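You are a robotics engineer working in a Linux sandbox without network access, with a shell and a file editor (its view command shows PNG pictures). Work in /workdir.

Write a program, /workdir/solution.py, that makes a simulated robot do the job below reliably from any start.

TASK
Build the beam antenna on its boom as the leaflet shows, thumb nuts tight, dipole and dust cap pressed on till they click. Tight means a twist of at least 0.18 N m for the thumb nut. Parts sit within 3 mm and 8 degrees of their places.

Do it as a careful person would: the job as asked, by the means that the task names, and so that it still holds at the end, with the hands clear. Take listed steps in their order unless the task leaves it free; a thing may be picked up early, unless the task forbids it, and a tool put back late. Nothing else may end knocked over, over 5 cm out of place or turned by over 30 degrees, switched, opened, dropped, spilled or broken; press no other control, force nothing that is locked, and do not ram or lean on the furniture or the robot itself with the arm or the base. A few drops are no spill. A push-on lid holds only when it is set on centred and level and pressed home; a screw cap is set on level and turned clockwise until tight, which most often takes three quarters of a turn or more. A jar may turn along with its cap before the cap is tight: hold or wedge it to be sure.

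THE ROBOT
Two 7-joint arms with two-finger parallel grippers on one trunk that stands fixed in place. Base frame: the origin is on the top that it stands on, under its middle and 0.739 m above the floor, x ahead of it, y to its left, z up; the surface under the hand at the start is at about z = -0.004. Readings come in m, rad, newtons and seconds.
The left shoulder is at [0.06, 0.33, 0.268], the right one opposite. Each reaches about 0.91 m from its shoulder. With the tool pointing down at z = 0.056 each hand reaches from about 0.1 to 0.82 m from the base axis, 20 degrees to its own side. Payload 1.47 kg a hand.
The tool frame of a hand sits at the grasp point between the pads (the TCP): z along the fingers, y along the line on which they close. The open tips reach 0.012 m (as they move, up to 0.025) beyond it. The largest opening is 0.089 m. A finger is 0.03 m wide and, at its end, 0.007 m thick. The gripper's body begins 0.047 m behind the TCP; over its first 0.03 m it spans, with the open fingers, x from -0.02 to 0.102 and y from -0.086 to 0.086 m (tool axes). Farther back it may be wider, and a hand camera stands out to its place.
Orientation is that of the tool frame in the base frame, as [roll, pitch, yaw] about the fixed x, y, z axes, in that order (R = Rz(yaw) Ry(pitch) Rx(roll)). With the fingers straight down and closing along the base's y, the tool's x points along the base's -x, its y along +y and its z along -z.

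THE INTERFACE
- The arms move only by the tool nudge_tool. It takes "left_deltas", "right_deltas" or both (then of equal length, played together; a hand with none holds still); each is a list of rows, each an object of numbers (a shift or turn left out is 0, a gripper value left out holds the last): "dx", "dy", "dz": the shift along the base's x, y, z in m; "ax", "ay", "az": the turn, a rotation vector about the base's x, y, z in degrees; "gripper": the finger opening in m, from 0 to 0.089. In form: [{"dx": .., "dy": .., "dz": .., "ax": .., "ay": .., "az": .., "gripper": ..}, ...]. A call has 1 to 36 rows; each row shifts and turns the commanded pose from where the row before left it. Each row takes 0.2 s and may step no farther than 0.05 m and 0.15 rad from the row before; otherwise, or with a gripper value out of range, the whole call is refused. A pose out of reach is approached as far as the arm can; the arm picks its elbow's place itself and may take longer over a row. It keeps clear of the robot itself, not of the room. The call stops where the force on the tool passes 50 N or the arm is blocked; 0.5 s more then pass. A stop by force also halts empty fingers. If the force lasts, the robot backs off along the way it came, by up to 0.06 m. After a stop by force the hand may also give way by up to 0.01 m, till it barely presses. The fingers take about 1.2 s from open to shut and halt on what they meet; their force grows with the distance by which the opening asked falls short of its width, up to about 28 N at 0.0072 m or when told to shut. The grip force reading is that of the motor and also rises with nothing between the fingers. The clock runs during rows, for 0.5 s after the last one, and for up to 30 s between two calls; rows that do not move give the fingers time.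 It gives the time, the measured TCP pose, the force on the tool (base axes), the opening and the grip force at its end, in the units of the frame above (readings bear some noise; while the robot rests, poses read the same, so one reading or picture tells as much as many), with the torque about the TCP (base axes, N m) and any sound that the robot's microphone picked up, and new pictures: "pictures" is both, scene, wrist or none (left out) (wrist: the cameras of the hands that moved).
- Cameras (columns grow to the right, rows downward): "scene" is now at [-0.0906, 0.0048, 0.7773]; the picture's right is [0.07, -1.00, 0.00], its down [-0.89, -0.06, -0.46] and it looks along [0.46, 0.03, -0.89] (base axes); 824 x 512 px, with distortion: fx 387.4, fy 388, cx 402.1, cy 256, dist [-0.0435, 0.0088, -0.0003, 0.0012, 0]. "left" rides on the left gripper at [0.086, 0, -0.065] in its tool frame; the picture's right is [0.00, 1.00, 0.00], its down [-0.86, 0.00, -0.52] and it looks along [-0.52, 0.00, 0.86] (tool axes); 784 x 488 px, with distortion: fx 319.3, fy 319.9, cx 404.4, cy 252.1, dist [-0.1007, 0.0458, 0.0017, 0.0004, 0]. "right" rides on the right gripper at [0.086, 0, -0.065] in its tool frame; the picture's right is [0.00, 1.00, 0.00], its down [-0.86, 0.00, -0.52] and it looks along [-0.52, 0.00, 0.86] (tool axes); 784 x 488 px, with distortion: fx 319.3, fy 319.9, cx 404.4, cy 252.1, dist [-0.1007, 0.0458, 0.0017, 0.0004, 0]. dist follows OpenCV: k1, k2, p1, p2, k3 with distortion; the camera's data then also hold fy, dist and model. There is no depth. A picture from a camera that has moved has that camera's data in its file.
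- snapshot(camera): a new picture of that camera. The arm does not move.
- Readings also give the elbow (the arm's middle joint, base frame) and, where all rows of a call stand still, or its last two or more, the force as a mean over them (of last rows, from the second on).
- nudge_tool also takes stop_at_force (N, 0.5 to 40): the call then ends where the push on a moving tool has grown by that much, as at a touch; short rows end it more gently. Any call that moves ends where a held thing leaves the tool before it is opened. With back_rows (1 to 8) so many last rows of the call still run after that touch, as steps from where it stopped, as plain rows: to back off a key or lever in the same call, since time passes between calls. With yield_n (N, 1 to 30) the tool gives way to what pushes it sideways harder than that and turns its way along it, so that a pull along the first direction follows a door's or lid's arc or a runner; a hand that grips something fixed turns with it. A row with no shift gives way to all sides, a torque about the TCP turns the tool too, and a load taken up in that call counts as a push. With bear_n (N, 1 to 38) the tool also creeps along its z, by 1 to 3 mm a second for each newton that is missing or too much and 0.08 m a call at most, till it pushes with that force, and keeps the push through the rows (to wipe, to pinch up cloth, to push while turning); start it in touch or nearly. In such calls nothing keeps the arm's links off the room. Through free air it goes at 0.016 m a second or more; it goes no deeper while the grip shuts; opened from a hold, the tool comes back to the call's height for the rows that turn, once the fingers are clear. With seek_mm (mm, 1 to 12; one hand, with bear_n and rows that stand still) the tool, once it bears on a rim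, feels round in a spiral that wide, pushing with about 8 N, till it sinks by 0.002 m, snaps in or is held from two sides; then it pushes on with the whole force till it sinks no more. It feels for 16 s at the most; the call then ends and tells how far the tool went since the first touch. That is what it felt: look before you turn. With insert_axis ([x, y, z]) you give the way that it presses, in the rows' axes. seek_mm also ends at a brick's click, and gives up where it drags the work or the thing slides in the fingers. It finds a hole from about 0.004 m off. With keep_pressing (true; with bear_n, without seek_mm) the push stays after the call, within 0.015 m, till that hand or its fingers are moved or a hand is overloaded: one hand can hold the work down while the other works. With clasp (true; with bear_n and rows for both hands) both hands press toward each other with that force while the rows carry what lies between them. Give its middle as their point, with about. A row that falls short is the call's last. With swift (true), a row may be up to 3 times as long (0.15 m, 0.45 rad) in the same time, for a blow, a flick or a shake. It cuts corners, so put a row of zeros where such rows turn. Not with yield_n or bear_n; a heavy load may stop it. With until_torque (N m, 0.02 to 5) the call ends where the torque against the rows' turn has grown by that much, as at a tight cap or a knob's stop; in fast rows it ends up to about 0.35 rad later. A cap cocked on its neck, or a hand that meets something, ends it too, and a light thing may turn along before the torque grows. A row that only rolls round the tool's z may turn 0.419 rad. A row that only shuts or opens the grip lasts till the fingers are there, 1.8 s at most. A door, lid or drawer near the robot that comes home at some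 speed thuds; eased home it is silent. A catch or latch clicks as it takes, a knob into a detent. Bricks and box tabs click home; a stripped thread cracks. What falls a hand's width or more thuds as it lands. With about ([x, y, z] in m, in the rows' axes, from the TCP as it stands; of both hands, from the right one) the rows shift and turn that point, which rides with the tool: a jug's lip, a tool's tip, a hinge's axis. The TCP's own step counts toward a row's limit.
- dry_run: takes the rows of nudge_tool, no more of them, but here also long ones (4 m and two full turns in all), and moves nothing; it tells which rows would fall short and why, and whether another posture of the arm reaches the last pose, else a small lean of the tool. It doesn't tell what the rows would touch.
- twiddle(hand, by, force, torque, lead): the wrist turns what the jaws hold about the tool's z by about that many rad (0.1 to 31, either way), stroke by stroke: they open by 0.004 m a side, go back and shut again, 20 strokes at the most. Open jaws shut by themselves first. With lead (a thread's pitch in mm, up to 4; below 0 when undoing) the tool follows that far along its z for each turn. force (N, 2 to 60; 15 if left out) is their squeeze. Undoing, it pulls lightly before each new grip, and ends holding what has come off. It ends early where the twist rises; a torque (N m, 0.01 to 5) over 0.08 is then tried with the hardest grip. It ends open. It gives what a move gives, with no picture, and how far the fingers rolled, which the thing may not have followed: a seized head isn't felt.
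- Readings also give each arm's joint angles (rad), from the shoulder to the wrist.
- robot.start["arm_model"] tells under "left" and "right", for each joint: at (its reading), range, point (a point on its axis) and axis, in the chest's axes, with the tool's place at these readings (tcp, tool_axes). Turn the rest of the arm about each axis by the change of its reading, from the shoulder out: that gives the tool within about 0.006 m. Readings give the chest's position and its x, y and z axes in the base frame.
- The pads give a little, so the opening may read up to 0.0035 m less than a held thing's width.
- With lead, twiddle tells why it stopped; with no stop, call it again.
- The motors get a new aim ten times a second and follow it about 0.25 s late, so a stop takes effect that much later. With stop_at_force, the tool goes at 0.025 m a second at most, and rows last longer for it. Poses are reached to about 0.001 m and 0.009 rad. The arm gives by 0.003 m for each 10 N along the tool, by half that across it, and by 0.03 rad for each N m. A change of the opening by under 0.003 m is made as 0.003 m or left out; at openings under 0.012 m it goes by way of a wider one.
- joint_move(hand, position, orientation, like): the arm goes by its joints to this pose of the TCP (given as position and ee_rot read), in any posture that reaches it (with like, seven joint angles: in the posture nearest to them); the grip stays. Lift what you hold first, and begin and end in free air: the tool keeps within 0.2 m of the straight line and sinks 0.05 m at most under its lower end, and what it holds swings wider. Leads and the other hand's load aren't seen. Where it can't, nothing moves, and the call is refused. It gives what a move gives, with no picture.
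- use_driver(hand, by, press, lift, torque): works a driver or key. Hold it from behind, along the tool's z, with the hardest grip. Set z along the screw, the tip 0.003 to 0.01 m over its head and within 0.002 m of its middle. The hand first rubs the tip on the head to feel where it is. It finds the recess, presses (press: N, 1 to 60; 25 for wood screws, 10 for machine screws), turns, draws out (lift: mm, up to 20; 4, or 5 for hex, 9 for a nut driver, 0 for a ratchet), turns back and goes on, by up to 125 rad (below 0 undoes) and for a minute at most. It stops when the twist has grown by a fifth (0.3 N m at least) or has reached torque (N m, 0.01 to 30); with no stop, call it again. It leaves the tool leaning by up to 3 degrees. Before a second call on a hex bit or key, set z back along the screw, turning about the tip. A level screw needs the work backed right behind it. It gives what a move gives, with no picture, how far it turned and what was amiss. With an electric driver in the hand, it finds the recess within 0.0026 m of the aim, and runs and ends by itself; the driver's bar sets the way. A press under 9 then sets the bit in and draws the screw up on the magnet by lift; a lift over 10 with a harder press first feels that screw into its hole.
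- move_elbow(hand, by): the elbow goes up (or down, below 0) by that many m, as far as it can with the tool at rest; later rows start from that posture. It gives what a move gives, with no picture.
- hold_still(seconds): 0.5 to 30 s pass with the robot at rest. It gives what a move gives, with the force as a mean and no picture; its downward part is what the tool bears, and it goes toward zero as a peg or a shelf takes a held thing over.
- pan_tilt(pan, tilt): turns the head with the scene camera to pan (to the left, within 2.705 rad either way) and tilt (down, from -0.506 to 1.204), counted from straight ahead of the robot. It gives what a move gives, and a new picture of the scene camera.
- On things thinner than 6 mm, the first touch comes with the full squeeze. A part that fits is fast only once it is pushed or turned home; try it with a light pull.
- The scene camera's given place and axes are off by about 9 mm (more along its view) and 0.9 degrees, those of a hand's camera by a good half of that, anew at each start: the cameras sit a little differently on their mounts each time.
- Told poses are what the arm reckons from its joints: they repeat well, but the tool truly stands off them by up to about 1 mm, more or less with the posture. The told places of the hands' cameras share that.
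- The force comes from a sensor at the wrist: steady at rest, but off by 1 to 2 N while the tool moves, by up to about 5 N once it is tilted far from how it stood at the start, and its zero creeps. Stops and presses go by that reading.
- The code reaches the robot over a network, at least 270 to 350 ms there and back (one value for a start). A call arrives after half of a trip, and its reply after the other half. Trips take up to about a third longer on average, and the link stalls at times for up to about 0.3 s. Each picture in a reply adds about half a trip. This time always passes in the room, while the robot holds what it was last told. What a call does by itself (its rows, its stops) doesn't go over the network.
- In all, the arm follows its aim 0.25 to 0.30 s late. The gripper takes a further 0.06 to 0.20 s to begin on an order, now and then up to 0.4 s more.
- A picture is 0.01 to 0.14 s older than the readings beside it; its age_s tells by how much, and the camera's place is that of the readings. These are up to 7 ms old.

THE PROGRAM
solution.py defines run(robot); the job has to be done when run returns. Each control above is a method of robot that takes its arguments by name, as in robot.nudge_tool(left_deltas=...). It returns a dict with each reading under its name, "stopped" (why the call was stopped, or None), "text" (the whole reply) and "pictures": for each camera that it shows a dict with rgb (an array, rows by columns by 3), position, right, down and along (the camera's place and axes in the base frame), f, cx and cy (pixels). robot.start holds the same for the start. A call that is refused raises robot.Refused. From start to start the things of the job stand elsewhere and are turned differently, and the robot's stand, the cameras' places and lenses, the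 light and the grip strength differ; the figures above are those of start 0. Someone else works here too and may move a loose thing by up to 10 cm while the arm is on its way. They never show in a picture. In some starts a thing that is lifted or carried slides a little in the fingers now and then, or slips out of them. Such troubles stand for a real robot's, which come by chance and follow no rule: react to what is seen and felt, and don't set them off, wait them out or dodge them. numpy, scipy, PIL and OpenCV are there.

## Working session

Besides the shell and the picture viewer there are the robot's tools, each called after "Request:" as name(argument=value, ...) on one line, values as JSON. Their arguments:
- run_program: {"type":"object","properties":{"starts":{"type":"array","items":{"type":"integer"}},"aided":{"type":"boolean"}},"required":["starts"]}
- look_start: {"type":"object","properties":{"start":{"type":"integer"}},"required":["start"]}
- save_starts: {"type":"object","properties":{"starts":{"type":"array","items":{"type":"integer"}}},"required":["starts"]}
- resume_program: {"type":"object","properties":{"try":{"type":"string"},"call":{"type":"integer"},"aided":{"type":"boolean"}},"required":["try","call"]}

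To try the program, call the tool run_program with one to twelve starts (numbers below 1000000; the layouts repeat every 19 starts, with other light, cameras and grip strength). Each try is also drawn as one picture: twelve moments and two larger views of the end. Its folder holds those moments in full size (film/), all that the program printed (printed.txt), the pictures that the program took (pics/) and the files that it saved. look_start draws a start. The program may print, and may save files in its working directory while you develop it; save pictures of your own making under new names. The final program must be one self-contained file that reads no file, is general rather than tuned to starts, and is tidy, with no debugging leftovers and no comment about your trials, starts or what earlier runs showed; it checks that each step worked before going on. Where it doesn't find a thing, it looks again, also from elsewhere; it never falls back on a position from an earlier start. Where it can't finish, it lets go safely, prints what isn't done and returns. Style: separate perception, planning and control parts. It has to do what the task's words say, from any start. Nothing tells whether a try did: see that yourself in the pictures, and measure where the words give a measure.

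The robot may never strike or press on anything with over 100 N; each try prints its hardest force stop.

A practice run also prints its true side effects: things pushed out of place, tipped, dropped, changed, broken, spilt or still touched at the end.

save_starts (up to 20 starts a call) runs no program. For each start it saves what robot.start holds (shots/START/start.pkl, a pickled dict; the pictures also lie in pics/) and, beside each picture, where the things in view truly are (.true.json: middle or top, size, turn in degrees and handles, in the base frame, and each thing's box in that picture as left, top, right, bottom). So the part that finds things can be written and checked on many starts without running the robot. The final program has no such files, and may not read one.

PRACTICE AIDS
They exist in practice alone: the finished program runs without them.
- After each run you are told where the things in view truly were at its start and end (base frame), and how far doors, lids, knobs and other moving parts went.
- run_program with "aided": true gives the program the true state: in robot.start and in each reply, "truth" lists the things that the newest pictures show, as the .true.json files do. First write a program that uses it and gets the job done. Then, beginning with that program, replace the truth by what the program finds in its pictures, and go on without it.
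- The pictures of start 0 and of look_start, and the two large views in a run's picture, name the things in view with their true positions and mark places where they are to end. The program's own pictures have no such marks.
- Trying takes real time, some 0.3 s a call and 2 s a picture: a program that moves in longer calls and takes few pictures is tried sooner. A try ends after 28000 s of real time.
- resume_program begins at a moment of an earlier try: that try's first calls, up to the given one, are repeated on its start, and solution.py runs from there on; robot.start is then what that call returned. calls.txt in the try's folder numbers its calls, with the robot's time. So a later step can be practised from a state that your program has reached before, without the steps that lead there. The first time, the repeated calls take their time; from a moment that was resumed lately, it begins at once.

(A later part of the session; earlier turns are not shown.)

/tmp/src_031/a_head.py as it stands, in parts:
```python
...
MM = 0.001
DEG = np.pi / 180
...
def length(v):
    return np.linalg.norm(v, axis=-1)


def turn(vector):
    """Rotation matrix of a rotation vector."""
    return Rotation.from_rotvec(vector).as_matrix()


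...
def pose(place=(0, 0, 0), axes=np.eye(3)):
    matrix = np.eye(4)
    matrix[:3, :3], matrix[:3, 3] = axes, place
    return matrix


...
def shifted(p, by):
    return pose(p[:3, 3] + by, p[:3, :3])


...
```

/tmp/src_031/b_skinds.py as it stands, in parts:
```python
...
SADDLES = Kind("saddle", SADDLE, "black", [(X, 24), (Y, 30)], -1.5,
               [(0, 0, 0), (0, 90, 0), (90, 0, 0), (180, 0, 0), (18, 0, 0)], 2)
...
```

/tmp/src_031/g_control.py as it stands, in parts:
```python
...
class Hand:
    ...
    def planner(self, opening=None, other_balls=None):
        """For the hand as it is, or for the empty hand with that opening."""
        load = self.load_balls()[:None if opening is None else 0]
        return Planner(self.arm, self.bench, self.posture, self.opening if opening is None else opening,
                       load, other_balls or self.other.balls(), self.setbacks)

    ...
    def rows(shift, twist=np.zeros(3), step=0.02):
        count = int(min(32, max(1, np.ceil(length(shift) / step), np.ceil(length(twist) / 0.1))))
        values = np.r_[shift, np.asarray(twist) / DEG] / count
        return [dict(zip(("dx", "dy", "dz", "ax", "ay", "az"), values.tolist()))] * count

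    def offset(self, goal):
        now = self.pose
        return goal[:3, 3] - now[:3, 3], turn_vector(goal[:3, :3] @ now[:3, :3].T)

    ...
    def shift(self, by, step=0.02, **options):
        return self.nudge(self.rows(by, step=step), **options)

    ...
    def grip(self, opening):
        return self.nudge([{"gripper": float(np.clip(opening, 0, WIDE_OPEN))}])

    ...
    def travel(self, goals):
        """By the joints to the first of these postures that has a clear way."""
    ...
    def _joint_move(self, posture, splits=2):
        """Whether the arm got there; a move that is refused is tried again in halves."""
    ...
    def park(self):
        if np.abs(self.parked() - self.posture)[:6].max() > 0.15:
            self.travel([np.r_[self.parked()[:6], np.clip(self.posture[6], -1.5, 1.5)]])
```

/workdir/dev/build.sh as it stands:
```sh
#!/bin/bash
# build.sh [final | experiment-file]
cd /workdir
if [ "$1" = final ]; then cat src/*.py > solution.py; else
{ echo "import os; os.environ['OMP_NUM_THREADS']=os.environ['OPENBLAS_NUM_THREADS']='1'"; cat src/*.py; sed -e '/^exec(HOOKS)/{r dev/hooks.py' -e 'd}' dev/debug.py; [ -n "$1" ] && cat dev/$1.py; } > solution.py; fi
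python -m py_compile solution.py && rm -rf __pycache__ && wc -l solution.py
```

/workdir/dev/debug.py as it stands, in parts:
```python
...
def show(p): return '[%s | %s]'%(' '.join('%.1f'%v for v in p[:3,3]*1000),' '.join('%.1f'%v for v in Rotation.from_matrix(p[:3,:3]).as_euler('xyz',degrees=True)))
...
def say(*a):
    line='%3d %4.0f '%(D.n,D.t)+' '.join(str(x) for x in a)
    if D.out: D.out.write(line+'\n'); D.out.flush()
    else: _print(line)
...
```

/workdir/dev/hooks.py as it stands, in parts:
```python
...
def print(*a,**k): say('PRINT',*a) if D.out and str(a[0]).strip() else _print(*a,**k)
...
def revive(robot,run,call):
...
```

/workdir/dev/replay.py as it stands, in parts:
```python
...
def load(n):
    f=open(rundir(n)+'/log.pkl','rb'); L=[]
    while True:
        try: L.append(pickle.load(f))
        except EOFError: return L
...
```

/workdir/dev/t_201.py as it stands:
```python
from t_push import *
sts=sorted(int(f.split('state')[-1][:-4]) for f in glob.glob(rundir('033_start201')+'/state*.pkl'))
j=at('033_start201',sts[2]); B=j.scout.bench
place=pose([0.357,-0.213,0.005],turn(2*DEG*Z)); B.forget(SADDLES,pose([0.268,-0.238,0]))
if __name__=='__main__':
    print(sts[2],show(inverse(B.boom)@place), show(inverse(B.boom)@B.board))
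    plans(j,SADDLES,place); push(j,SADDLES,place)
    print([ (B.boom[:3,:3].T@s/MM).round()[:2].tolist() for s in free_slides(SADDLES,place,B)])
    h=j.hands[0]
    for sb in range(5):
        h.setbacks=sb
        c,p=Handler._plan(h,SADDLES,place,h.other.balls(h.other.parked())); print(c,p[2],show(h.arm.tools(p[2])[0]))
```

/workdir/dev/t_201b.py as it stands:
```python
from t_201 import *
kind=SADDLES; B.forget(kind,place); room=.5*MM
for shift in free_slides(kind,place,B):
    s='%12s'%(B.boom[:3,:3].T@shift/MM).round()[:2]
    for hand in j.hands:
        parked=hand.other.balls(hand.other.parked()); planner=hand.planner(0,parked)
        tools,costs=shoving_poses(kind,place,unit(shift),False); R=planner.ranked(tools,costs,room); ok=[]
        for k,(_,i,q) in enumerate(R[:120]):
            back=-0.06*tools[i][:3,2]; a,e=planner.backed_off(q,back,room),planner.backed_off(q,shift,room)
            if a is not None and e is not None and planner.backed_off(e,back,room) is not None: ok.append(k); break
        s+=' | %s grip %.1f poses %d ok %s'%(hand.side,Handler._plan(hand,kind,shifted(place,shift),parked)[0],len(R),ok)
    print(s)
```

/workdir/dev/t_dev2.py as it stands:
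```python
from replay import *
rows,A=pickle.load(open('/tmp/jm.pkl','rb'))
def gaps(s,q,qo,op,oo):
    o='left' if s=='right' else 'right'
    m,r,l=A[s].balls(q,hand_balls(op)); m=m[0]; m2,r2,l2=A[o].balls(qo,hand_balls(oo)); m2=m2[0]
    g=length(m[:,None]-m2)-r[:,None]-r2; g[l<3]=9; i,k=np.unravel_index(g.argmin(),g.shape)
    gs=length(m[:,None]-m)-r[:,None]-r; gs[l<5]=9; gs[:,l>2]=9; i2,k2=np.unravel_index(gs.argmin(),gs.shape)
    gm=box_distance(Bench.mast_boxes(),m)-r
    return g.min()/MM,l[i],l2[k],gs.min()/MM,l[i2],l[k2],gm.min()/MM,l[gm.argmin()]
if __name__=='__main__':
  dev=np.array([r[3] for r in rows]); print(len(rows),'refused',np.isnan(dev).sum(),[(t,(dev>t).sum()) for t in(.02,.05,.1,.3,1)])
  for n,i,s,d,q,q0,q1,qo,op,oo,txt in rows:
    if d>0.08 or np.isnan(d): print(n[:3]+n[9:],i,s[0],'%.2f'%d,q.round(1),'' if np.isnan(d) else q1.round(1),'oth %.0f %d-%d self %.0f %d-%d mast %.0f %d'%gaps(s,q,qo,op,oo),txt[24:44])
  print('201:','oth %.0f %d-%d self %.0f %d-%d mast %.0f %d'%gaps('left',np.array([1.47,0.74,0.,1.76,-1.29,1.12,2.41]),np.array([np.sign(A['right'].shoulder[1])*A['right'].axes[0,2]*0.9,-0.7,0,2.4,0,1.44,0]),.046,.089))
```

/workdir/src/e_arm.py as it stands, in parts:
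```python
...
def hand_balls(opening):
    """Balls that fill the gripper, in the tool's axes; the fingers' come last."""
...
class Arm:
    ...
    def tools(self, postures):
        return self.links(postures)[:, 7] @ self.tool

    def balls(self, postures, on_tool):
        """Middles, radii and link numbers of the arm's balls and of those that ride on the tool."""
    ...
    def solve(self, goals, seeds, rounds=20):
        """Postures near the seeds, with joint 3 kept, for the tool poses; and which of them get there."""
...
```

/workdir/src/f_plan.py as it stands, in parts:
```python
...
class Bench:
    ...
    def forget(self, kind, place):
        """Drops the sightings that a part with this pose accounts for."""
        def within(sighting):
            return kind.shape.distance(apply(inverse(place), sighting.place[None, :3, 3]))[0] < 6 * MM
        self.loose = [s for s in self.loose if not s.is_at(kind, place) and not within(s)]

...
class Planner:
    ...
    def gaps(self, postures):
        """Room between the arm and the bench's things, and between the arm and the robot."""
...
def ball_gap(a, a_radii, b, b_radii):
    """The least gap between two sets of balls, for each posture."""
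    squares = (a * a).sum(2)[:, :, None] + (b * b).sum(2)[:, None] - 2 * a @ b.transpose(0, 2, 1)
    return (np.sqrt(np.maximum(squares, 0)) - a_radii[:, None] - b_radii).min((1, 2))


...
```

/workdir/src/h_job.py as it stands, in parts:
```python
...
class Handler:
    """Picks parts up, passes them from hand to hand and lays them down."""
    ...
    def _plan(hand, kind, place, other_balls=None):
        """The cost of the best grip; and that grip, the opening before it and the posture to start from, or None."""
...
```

```bash
cd /workdir/dev && sed -e 's/unit(shift),False/unit(shift),True/' -e 's/for shift in free_slides(kind,place,B):/for shift in [s for s in free_slides(kind,place,B) if length(s)<.06]:/' t_201b.py > t_201c.py && python t_201c.py
```

```text
   [55. -0.] | left grip inf poses 0 ok [] | right grip 3.9 poses 0 ok []
   [48. 27.] | left grip 3.8 poses 0 ok [] | right grip 3.6 poses 0 ok []
 [ 47. -28.] | left grip 1.5 poses 0 ok [] | right grip 1.6 poses 0 ok []
   [30. -0.] | left grip inf poses 0 ok [] | right grip 5.5 poses 0 ok []
   [26. 15.] | left grip inf poses 0 ok [] | right grip 6.5 poses 0 ok []
 [ 26. -15.] | left grip 3.8 poses 0 ok [] | right grip 4.9 poses 0 ok []
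 [ -0. -55.] | left grip 0.8 poses 0 ok [] | right grip 1.3 poses 0 ok []
 [ 27. -48.] | left grip 0.8 poses 0 ok [] | right grip 1.4 poses 0 ok []
   [28. 47.] | left grip 1.1 poses 0 ok [] | right grip 1.1 poses 0 ok []
 [ 15. -26.] | left grip 1.6 poses 0 ok [] | right grip 1.6 poses 0 ok []
   [15. 26.] | left grip inf poses 0 ok [] | right grip 3.7 poses 0 ok []
 [ -0. -30.] | left grip 1.3 poses 0 ok [] | right grip 1.3 poses 0 ok []
   [ 0. 55.] | left grip 0.8 poses 0 ok [] | right grip 0.8 poses 0 ok []
 [-15. -26.] | left grip inf poses 0 ok [] | right grip inf poses 0 ok []
   [ 0. 30.] | left grip 3.6 poses 0 ok [] | right grip 3.6 poses 0 ok []
 [-15.  26.] | left grip inf poses 0 ok [] | right grip inf poses 0 ok []
```

```bash
cd /workdir/dev && cat > x_201.py <<'E'
def experiment(robot):
    j=revive(robot,'033_start201',144); h,o=j.hands; B=j.scout.bench
    place=pose([0.357,-0.213,0.005],turn(2*DEG*Z))
    o.shift(0.03*Z); o.park()
    keep=list(B.loose); B.forget(SADDLES,pose([0.268,-0.238,0])); B.forget(SADDLES,place)
    c,(grip,opening,start)=Handler._plan(h,SADDLES,place); B.loose=keep
    h.grip(opening); goal=h.arm.tools(start)[0]
    q,good=h.arm.solve(shifted(goal,[0.02,0.05,0.08]),start); say('start',start,good,q)
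    h.travel([q[0]]); say('at',h.posture)
    for g in (goal,shifted(goal,0.02*goal[:3,2]),shifted(goal,0.05*goal[:3,2]),shifted(goal,0.03*Z),shifted(goal,[0,0.02,0.03])):
        r=robot.dry_run(left_deltas=h.rows(*h.offset(g),0.01)); say('DRY',show(g),r['text'][:500])
    for d in (0.05,0.04,0.03,0.02,0.01,0,-0.01):
        q,good=h.arm.solve(shifted(goal,[0,d,0.03]),start)
        say('try',d,[(x/MM).round(1) for x in h.planner().gaps(q)],h._joint_move(q[0],0),h.posture)
E
cd .. && dev/build.sh x_201
```

```text
2551 solution.py
```

Request:
resume_program(try="033_start201", call=144, aided=true)

```text
start 201: the program ran to its end; ended at 271 s after 19 calls; force stops 0; side effects: none; picture: runs/034_start201/film.png
truly, at the start (base frame, m): element saddle middle [0.268, -0.238, 0.005], turned 2.0 degrees; red element middle [0.394, 0.289, 0.017], turned -61.0 degrees; element saddle middle [0.36, -0.589, 0.005], turned 37.0 degrees; gold element middle [0.356, 0.355, 0.017], turned -61.0 degrees; green element middle [0.412, 0.256, 0.017], turned -61.0 degrees; element saddle middle [0.191, -0.365, 0.005], turned 170.0 degrees; blue element middle [0.375, 0.322, 0.017], turned -61.0 degrees; thumb nut middle [0.468, -0.532, 0.002], turned -25.0 degrees; thumb nut middle [0.152, -0.173, 0.002], turned 156.0 degrees; thumb nut middle [0.456, -0.311, 0.01], turned 133.0 degrees; thumb nut middle [0.537, -0.362, 0.002], turned -32.0 degrees; loop dipole middle [0.435, 0.216, 0.025], turned -61.0 degrees; dust cap middle [0.266, -0.556, 0.002], turned -153.0 degrees; parts board middle [0.391, -0.404, -0.001], turned -88.0 degrees; element rest middle [0.398, 0.281, 0.005], turned -61.0 degrees; antenna leaflet middle [0.611, -0.059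, 0.127], turned -88.0 degrees
truly, at the end (base frame, m): element saddle middle [0.268, -0.238, 0.005], turned 2.0 degrees; red element middle [0.394, 0.289, 0.017], turned -61.0 degrees; element saddle middle [0.36, -0.589, 0.005], turned 37.0 degrees; gold element middle [0.356, 0.355, 0.017], turned -61.0 degrees; element saddle middle [0.357, -0.065, 0.068], turned -88.0 degrees; green element middle [0.412, 0.256, 0.017], turned -61.0 degrees; element saddle middle [0.351, 0.09, 0.068], turned -88.0 degrees; blue element middle [0.375, 0.322, 0.017], turned -61.0 degrees; thumb nut middle [0.468, -0.532, 0.002], turned -25.0 degrees; thumb nut middle [0.152, -0.173, 0.002], turned 156.0 degrees; thumb nut middle [0.456, -0.311, 0.01], turned 133.0 degrees; thumb nut middle [0.537, -0.362, 0.002], turned -32.0 degrees; loop dipole middle [0.435, 0.216, 0.025], turned -61.0 degrees; dust cap middle [0.266, -0.556, 0.002], turned -153.0 degrees; antenna boom middle [0.358, -0.072, 0.043], turned -88.0 degrees; parts board middle [0.391, -0.404, -0.001], turned -88.0 degrees
```

```bash
cd /workdir && cat runs/034*/trace.txt | cut -c1-600
```

```text
148  256 start [ 1.47  0.74  0.    1.76 -1.29  1.12  2.41] [ True] [[ 1.42  0.44  0.    2.   -1.3   1.1   2.34]]
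151  264 at [ 1.38  0.45  0.04  2.   -1.31  1.12  2.35]
151  264 DRY [298.8 -215.0 49.0 | 180.0 -60.0 2.0] every row is in reach
151  264 DRY [316.1 -214.4 39.0 | 180.0 -60.0 2.0] every row is in reach
151  264 DRY [342.0 -213.5 24.0 | 180.0 -60.0 2.0] every row is in reach
151  264 DRY [298.8 -215.0 79.0 | 180.0 -60.0 2.0] left hand would fall short: row 7 (row 7: the arm would meet the other arm; short by 0.009 m and 0.0 rad; no clear posture reaches the last pose from here; it does with the tool turned by [0.0, -0.262, 0.0] rad about the base axes)
151  264 DRY [298.8 -195.0 79.0 | 180.0 -60.0 2.0] every row is in reach
152  269 try 0.05 [array([28.9]), array([33.5])] True [ 1.44  0.55  0.02  1.98 -1.32  1.11  2.46]
153  269 REFUSED joint_move was refused: it found no way there; nothing moved
153  269 try 0.04 [array([29.2]), array([25.9])] False [ 1.44  0.55  0.02  1.98 -1.32  1.11  2.46]
154  269 REFUSED joint_move was refused: it found no way there; nothing moved
154  269 try 0.03 [array([29.6]), array([18.6])] False [ 1.44  0.55  0.02  1.98 -1.32  1.11  2.46]
155  269 REFUSED joint_move was refused: it found no way there; nothing moved
155  269 try 0.02 [array([29.9]), array([11.7])] False [ 1.44  0.55  0.02  1.98 -1.32  1.11  2.46]
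156  269 REFUSED joint_move was refused: it found no way there; nothing moved
156  269 try 0.01 [array([30.3]), array([5.4])] False [ 1.44  0.55  0.02  1.98 -1.32  1.11  2.46]
157  269 REFUSED joint_move was refused: it found no way there; nothing moved
157  269 try 0 [array([30.6]), array([-0.3])] False [ 1.44  0.55  0.02  1.98 -1.32  1.11  2.46]
158  269 REFUSED joint_move was refused: it found no way there; nothing moved
158  269 try -0.01 [array([31.]), array([-5.8])] False [ 1.44  0.55  0.02  1.98 -1.32  1.11  2.46]
158  269 END cpu 1
```

```bash
cd /workdir/dev && cat > t_dur.py <<'E'
from t_dev2 import *
out=[]; cache={}
for a,b in zip(rows,rows[1:]):
    n,i,s,d,q,q0,q1,qo,op,oo,txt=b
    if a[0]!=n or a[1]!=i-1 or a[2]!=s or np.isnan(d) or np.isnan(a[3]): continue
    if n not in cache: cache={n:load(n)}
    L=cache[n]; dt=L[i][2]['time_s']-L[i-1][2]['time_s']; o='left' if s=='right' else 'right'
    m,r,l=A[s].balls(np.linspace(q0,q1,15),hand_balls(op)); m2,r2,l2=A[o].balls(qo,hand_balls(oo))
    k=l>2; g=ball_gap(m[:,k],r[k],m2[:,l2<7],r2[l2<7]).min(); P=A[s].tools(np.linspace(q0,q1,15))[:,:3,3]
    out.append((dt,np.abs(q1-q0).max(),length(np.diff(P,axis=0)).sum(),g/MM,n,i,L[i][2]['text'][:60]))
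a=np.array([o[:4] for o in out]); print(len(a))
for lo in np.arange(0,5.5,.5):
    k=(a[:,1]>lo)&(a[:,1]<=lo+.5)
    if k.any(): print(lo,k.sum(),np.percentile(a[k,0],[0,10,50,90,99,100]))
X_=np.c_[np.ones(len(a)),a[:,1:3]]; c=np.linalg.lstsq(X_,a[:,0],rcond=None)[0]; res=a[:,0]-X_@c; print(c)
for i in np.argsort(-res)[:12]: print(res[i].round(1),a[i],out[i][4:6])
E
python t_dur.py
```

```text
2517
0.0 871 [1.2 1.3 1.5 2.1 2.4 2.6]
0.5 764 [1.6 1.8 2.1 2.8 3.  3.1]
1.0 371 [2.1 2.3 2.6 3.2 3.5 3.8]
1.5 257 [2.7  2.8  3.1  3.3  4.04 5.  ]
2.0 106 [3.2 3.4 3.6 4.  4.6 5.1]
2.5 58 [3.9  3.9  4.1  4.43 5.   5.  ]
3.0 38 [4.3  4.4  4.7  4.9  5.48 5.7 ]
3.5 23 [4.9  5.   5.3  5.5  5.91 6.  ]
4.0 18 [5.6  5.67 6.   6.13 6.62 6.7 ]
4.5 10 [6.   6.18 6.35 6.5  6.5  6.5 ]
5.0 1 [6.9 6.9 6.9 6.9 6.9 6.9]
[1.16 1.05 0.64]
1.8 [ 5.    1.75  0.26 54.72] ('021_start29', 488)
1.3 [ 5.1   2.36  0.18 26.87] ('020_start23', 500)
1.1 [  4.4    1.75   0.48 190.95] ('031_start93', 693)
1.0 [  6.7    4.26   0.14 457.94] ('020_start21', 597)
1.0 [  3.8    1.48   0.19 320.09] ('021_start29', 120)
0.9 [  3.8    1.56   0.1  475.63] ('027_start60', 255)
0.9 [  6.     3.68   0.12 472.9 ] ('027_start71', 675)
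0.8 [  2.2    0.14   0.06 168.72] ('028_start105', 488)
0.8 [  2.6    0.37   0.31 240.76] ('027_start62', 484)
0.8 [  2.2    0.15   0.06 464.58] ('027_start57', 69)
0.8 [  2.4    0.35   0.09 132.52] ('028_start85', 365)
0.8 [  4.6    2.41   0.16 436.87] ('022_start50', 152)
```

```bash
cd /workdir && wc -l src/*.py && cat src/a_head.py src/g_control.py
```

```text
    96 src/a_head.py
   222 src/b_shapes.py
    40 src/b_skinds.py
   201 src/c_view.py
   211 src/d_find.py
    35 src/d_scene.py
   116 src/e_arm.py
   512 src/f_plan.py
    41 src/f_seats.py
   213 src/g_control.py
   708 src/h_job.py
  2395 total
"""Builds the beam antenna: saddles, elements, thumb nuts, dipole and dust cap.

Parts of this file: geometry, shapes, perception, planning, control, the job.
Lengths are in metres, angles in radians, and poses are 4 x 4 matrices.
"""
import contextlib
import itertools

import cv2
import numpy as np
from scipy.spatial import ConvexHull
from scipy.spatial.transform import Rotation

# ======================================================================
# Geometry
# ======================================================================

MM = 0.001
DEG = np.pi / 180
X, Y, Z = np.eye(3)


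def unit(v):
    v = np.asarray(v, float)
    return v / np.maximum(np.linalg.norm(v, axis=-1, keepdims=True), 1e-12)


def length(v):
    return np.linalg.norm(v, axis=-1)


def turn(vector):
    """Rotation matrix of a rotation vector."""
    return Rotation.from_rotvec(vector).as_matrix()


def turn_vector(matrix):
    return Rotation.from_matrix(matrix).as_rotvec()


def angle_between(a, b):
    return np.arccos(np.clip((unit(a) * unit(b)).sum(-1), -1, 1))


def align(a, b):
    """The shortest rotation that takes direction a to direction b."""
    axis = np.cross(a, b)
    if length(axis) < 1e-9:
        axis = np.cross(a, [0.6, 0.48, 0.64])
    return turn(unit(axis) * angle_between(a, b))


def pose(place=(0, 0, 0), axes=np.eye(3)):
    matrix = np.eye(4)
    matrix[:3, :3], matrix[:3, 3] = axes, place
    return matrix


def inverse(p):
    return pose(-p[:3, :3].T @ p[:3, 3], p[:3, :3].T)


def apply(p, points):
    return np.asarray(points) @ p[:3, :3].T + p[:3, 3]


def shifted(p, by):
    return pose(p[:3, 3] + by, p[:3, :3])


def stepped(p, step):
    """The pose after a shift and a turn, both given in its own axes."""
    return p @ pose(step[:3], turn(step[3:]))


def step_between(a, b):
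    d = inverse(a) @ b
    return np.r_[d[:3, 3], turn_vector(d[:3, :3])]


def levelled(p):
    """The pose with the axis that is nearest to upright set exactly so."""
    axis = p[:3, np.abs(p[2, :3]).argmax()]
    return pose(p[:3, 3], align(axis * np.sign(axis[2]), Z) @ p[:3, :3])


def heading(v):
    return np.arctan2(v[1], v[0])


def bearing(angle):
    return np.array([np.cos(angle), np.sin(angle), 0.0])


def wrap(angle):
    return (angle + np.pi) % (2 * np.pi) - np.pi


# ======================================================================
# Control
# ======================================================================

WIDE_OPEN = 0.089


class Trouble(Exception):
    """A step did not work out; it may be tried again."""


class Link:
    """The line to the robot, which keeps its newest readings and the sounds that it has heard."""

    def __init__(self, robot):
        self.robot, self.readings, self.sounds = robot, dict(robot.start), ""

    def call(self, name, **arguments):
        try:
            reply = getattr(self.robot, name)(**arguments)
        except self.robot.Refused as refusal:
            raise Trouble(f"{name} was refused: {refusal}") from refusal
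        self.readings.update(reply)
        self.sounds += str(reply.get("heard", ""))
        return reply

    def picture(self, camera):
        return self.call("snapshot", camera=camera)["pictures"][camera]


class Hand:
    """One arm with its gripper and camera."""

    def __init__(self, link, side):
        self.link, self.side = link, side
        self.arm = Arm(link.readings["arm_model"][side], np.array(link.readings["chest position"]))
        self.told_camera = inverse(self.pose) @ View(link.readings["pictures"][side]).told
        self.mount = np.eye(4)
        self.other = self.bench = self.boom = None
        self.kind = self.held = self.width = None
        self.setbacks = 0
        self.trail = []

    def read(self, name):
        return np.array(self.link.readings[f"{self.side}_{name}"], float)

    @property
    def pose(self):
        return pose(self.read("position"), Rotation.from_euler("xyz", self.read("ee_rot")).as_matrix())

    @property
    def posture(self):
        return self.read("joint angles")

    @property
    def opening(self):
        return float(self.read("opening"))

    @property
    def camera(self):
        return self.told_camera @ self.mount

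    @property
    def part(self):
        """Where the held part is."""
        return self.pose @ self.held

    def has_lost_part(self):
        return self.kind is not None and self.opening < max(self.width - 5 * MM, 0.3 * self.width)

    def holds_by_end(self):
        """Whether the jaws lie on the flat faces of a long part."""
        return self.kind.long and abs(self.held[1, 2]) > 0.5

    def holds_from_below(self):
        return angle_between(self.held[:3, 2], -Z) > FROM_BELOW

    def holds_well(self, lean=38 * DEG):
        """Whether the part is held from above, with at most this lean, and by more than its rim."""
        top = self.kind.shape.pieces[0][:, 2].max()
        depth = tip_reach(self.width) - apply(self.held, top * Z)[2]
        return angle_between(self.held[:3, 2], -Z) < lean and depth > 0.4 * (top - self.kind.tips)

    def load_balls(self):
        if self.kind is None:
            return np.zeros((0, 4))
        points = apply(self.held, self.kind.shape.samples)
        return np.c_[points, np.zeros(len(points))]

    def balls(self, posture=None, with_fingers=True):
        on_tool = hand_balls(self.opening)
        on_tool = np.r_[on_tool, self.load_balls()] if with_fingers else on_tool[:-FINGER_BALLS]
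        middles, radii, _ = self.arm.balls(self.posture if posture is None else posture, on_tool)
        return middles[0], radii

    def planner(self, opening=None, other_balls=None):
        """For the hand as it is, or for the empty hand with that opening."""
        load = self.load_balls()[:None if opening is None else 0]
        return Planner(self.arm, self.bench, self.posture, self.opening if opening is None else opening,
                       load, other_balls or self.other.balls(), self.setbacks)

    def view(self, depth=np.inf):
        """A picture from the resting hand, with the robot's own parts up to that depth marked as covered."""
        self.link.call("hold_still", seconds=0.5)
        view = View(self.link.picture(self.side), self.mount)
        fingers = [corners * MM for corners, _ in finger_pieces(self.opening)]
        view.blocked = view.silhouette(fingers, self.pose, 4)
        middles, radii = self.balls()
        view.cover(middles[:18], radii[:18])
        middles, radii = self.other.balls()
        view.cover(middles, radii * (length(middles - view.eye) < depth))
        return view

    def nudge(self, rows, **options):
        return self.link.call("nudge_tool", **{self.side + "_deltas": rows}, **options)

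    @staticmethod
    def rows(shift, twist=np.zeros(3), step=0.02):
        count = int(min(32, max(1, np.ceil(length(shift) / step), np.ceil(length(twist) / 0.1))))
        values = np.r_[shift, np.asarray(twist) / DEG] / count
        return [dict(zip(("dx", "dy", "dz", "ax", "ay", "az"), values.tolist()))] * count

    def offset(self, goal):
        now = self.pose
        return goal[:3, 3] - now[:3, 3], turn_vector(goal[:3, :3] @ now[:3, :3].T)

    def move(self, goal, step=0.02, **options):
        """Straight to a pose of the tool."""
        return self.nudge(self.rows(*self.offset(goal), step), **options)

    def shift(self, by, step=0.02, **options):
        return self.nudge(self.rows(by, step=step), **options)

    def spin_part(self, angle):
        """Turns the held part about its own upright axis."""
        self.nudge(self.rows(np.zeros(3), angle * Z), about=(self.part - self.pose)[:3, 3].tolist())

    def settle(self, goal):
        """To a nearby pose, as closely as the arm's steps of a millimetre and half a degree allow."""
        for _ in range(4):
            shift, twist = self.offset(goal)
            if np.abs(shift).max() < 0.62 * MM and np.abs(twist).max() < 0.4 * DEG:
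                return
            self.nudge(self.rows(np.round(shift / MM) * MM, np.round(2 * twist / DEG) * DEG / 2, 0.01) + [{}] * 2)

    def feel(self, shift=np.zeros(3)):
        """Makes a small slow shift and gives the force on the tool at rest after it."""
        self.nudge(self.rows(shift, step=2 * MM) + [{}] * 2)
        return self.read("mean force")

    def touch_down(self, depth):
        """Sinks by at most this depth, until the tool bears lightly."""
        free = self.feel()
        for _ in range(round(depth / MM)):
            if (self.feel(-MM * Z) - free)[2] > 3:
                return

    def ease(self, free, push, allowed=2.5):
        """Gives way to a sideways push; free is the force reading out of touch. Gives the push that is left."""
        for _ in range(3):
            if length(push[:2]) < allowed:
                break
            push = self.feel(np.round(0.9 * unit(push * [1, 1, 0])) * MM) - free
        return push

    def approach(self, goal):
        """Straight to a pose, giving up at a touch."""
        stopped = self.move(goal, 5 * MM, stop_at_force=6)["stopped"]
        if stopped:
            raise Trouble(f"the {self.side} hand stopped: {stopped}")
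        self.settle(goal)

    def grip(self, opening):
        return self.nudge([{"gripper": float(np.clip(opening, 0, WIDE_OPEN))}])

    def release(self, opening):
        if self.grip(opening)["stopped"]:
            self.grip(opening)
        self.kind = self.held = self.width = None

    def travel(self, goals):
        """By the joints to the first of these postures that has a clear way."""
        for room, goal in itertools.product((0.025, 0.014, 0.006, 0.07), goals[:3]):
            if np.abs(goal - self.posture).max() < 0.003:
                return
            way = self.planner().way(goal, room, self.trail)
            if way is not None and all(self._joint_move(posture) for posture in way):
                return
        raise Trouble(f"the {self.side} arm has no clear way")

    def _joint_move(self, posture, splits=2):
        """Whether the arm got there; a move that is refused is tried again in halves."""
        tool = self.arm.tools(posture)[0]
        self.trail = self.trail[-4:] + [self.posture, posture]
        try:
            reply = self.link.call("joint_move", hand=self.side, position=tool[:3, 3].tolist(), like=posture.tolist(),
                                   orientation=Rotation.from_matrix(tool[:3, :3]).as_euler("xyz").tolist())
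        except Trouble:
            halves = (self.posture + posture) / 2, posture
            return splits > 0 and all(self._joint_move(half, splits - 1) for half in halves)
        if reply["stopped"]:
            raise Trouble(f"the {self.side} arm stopped: {reply['stopped']}")
        return True

    def parked(self):
        """A posture out to the arm's own side, clear of the work."""
        return np.array([np.sign(self.arm.shoulder[1]) * self.arm.axes[0, 2] * 0.9, -0.7, 0, 2.4, 0, 1.44, 0])

    def park(self):
        if np.abs(self.parked() - self.posture)[:6].max() > 0.15:
            self.travel([np.r_[self.parked()[:6], np.clip(self.posture[6], -1.5, 1.5)]])
```

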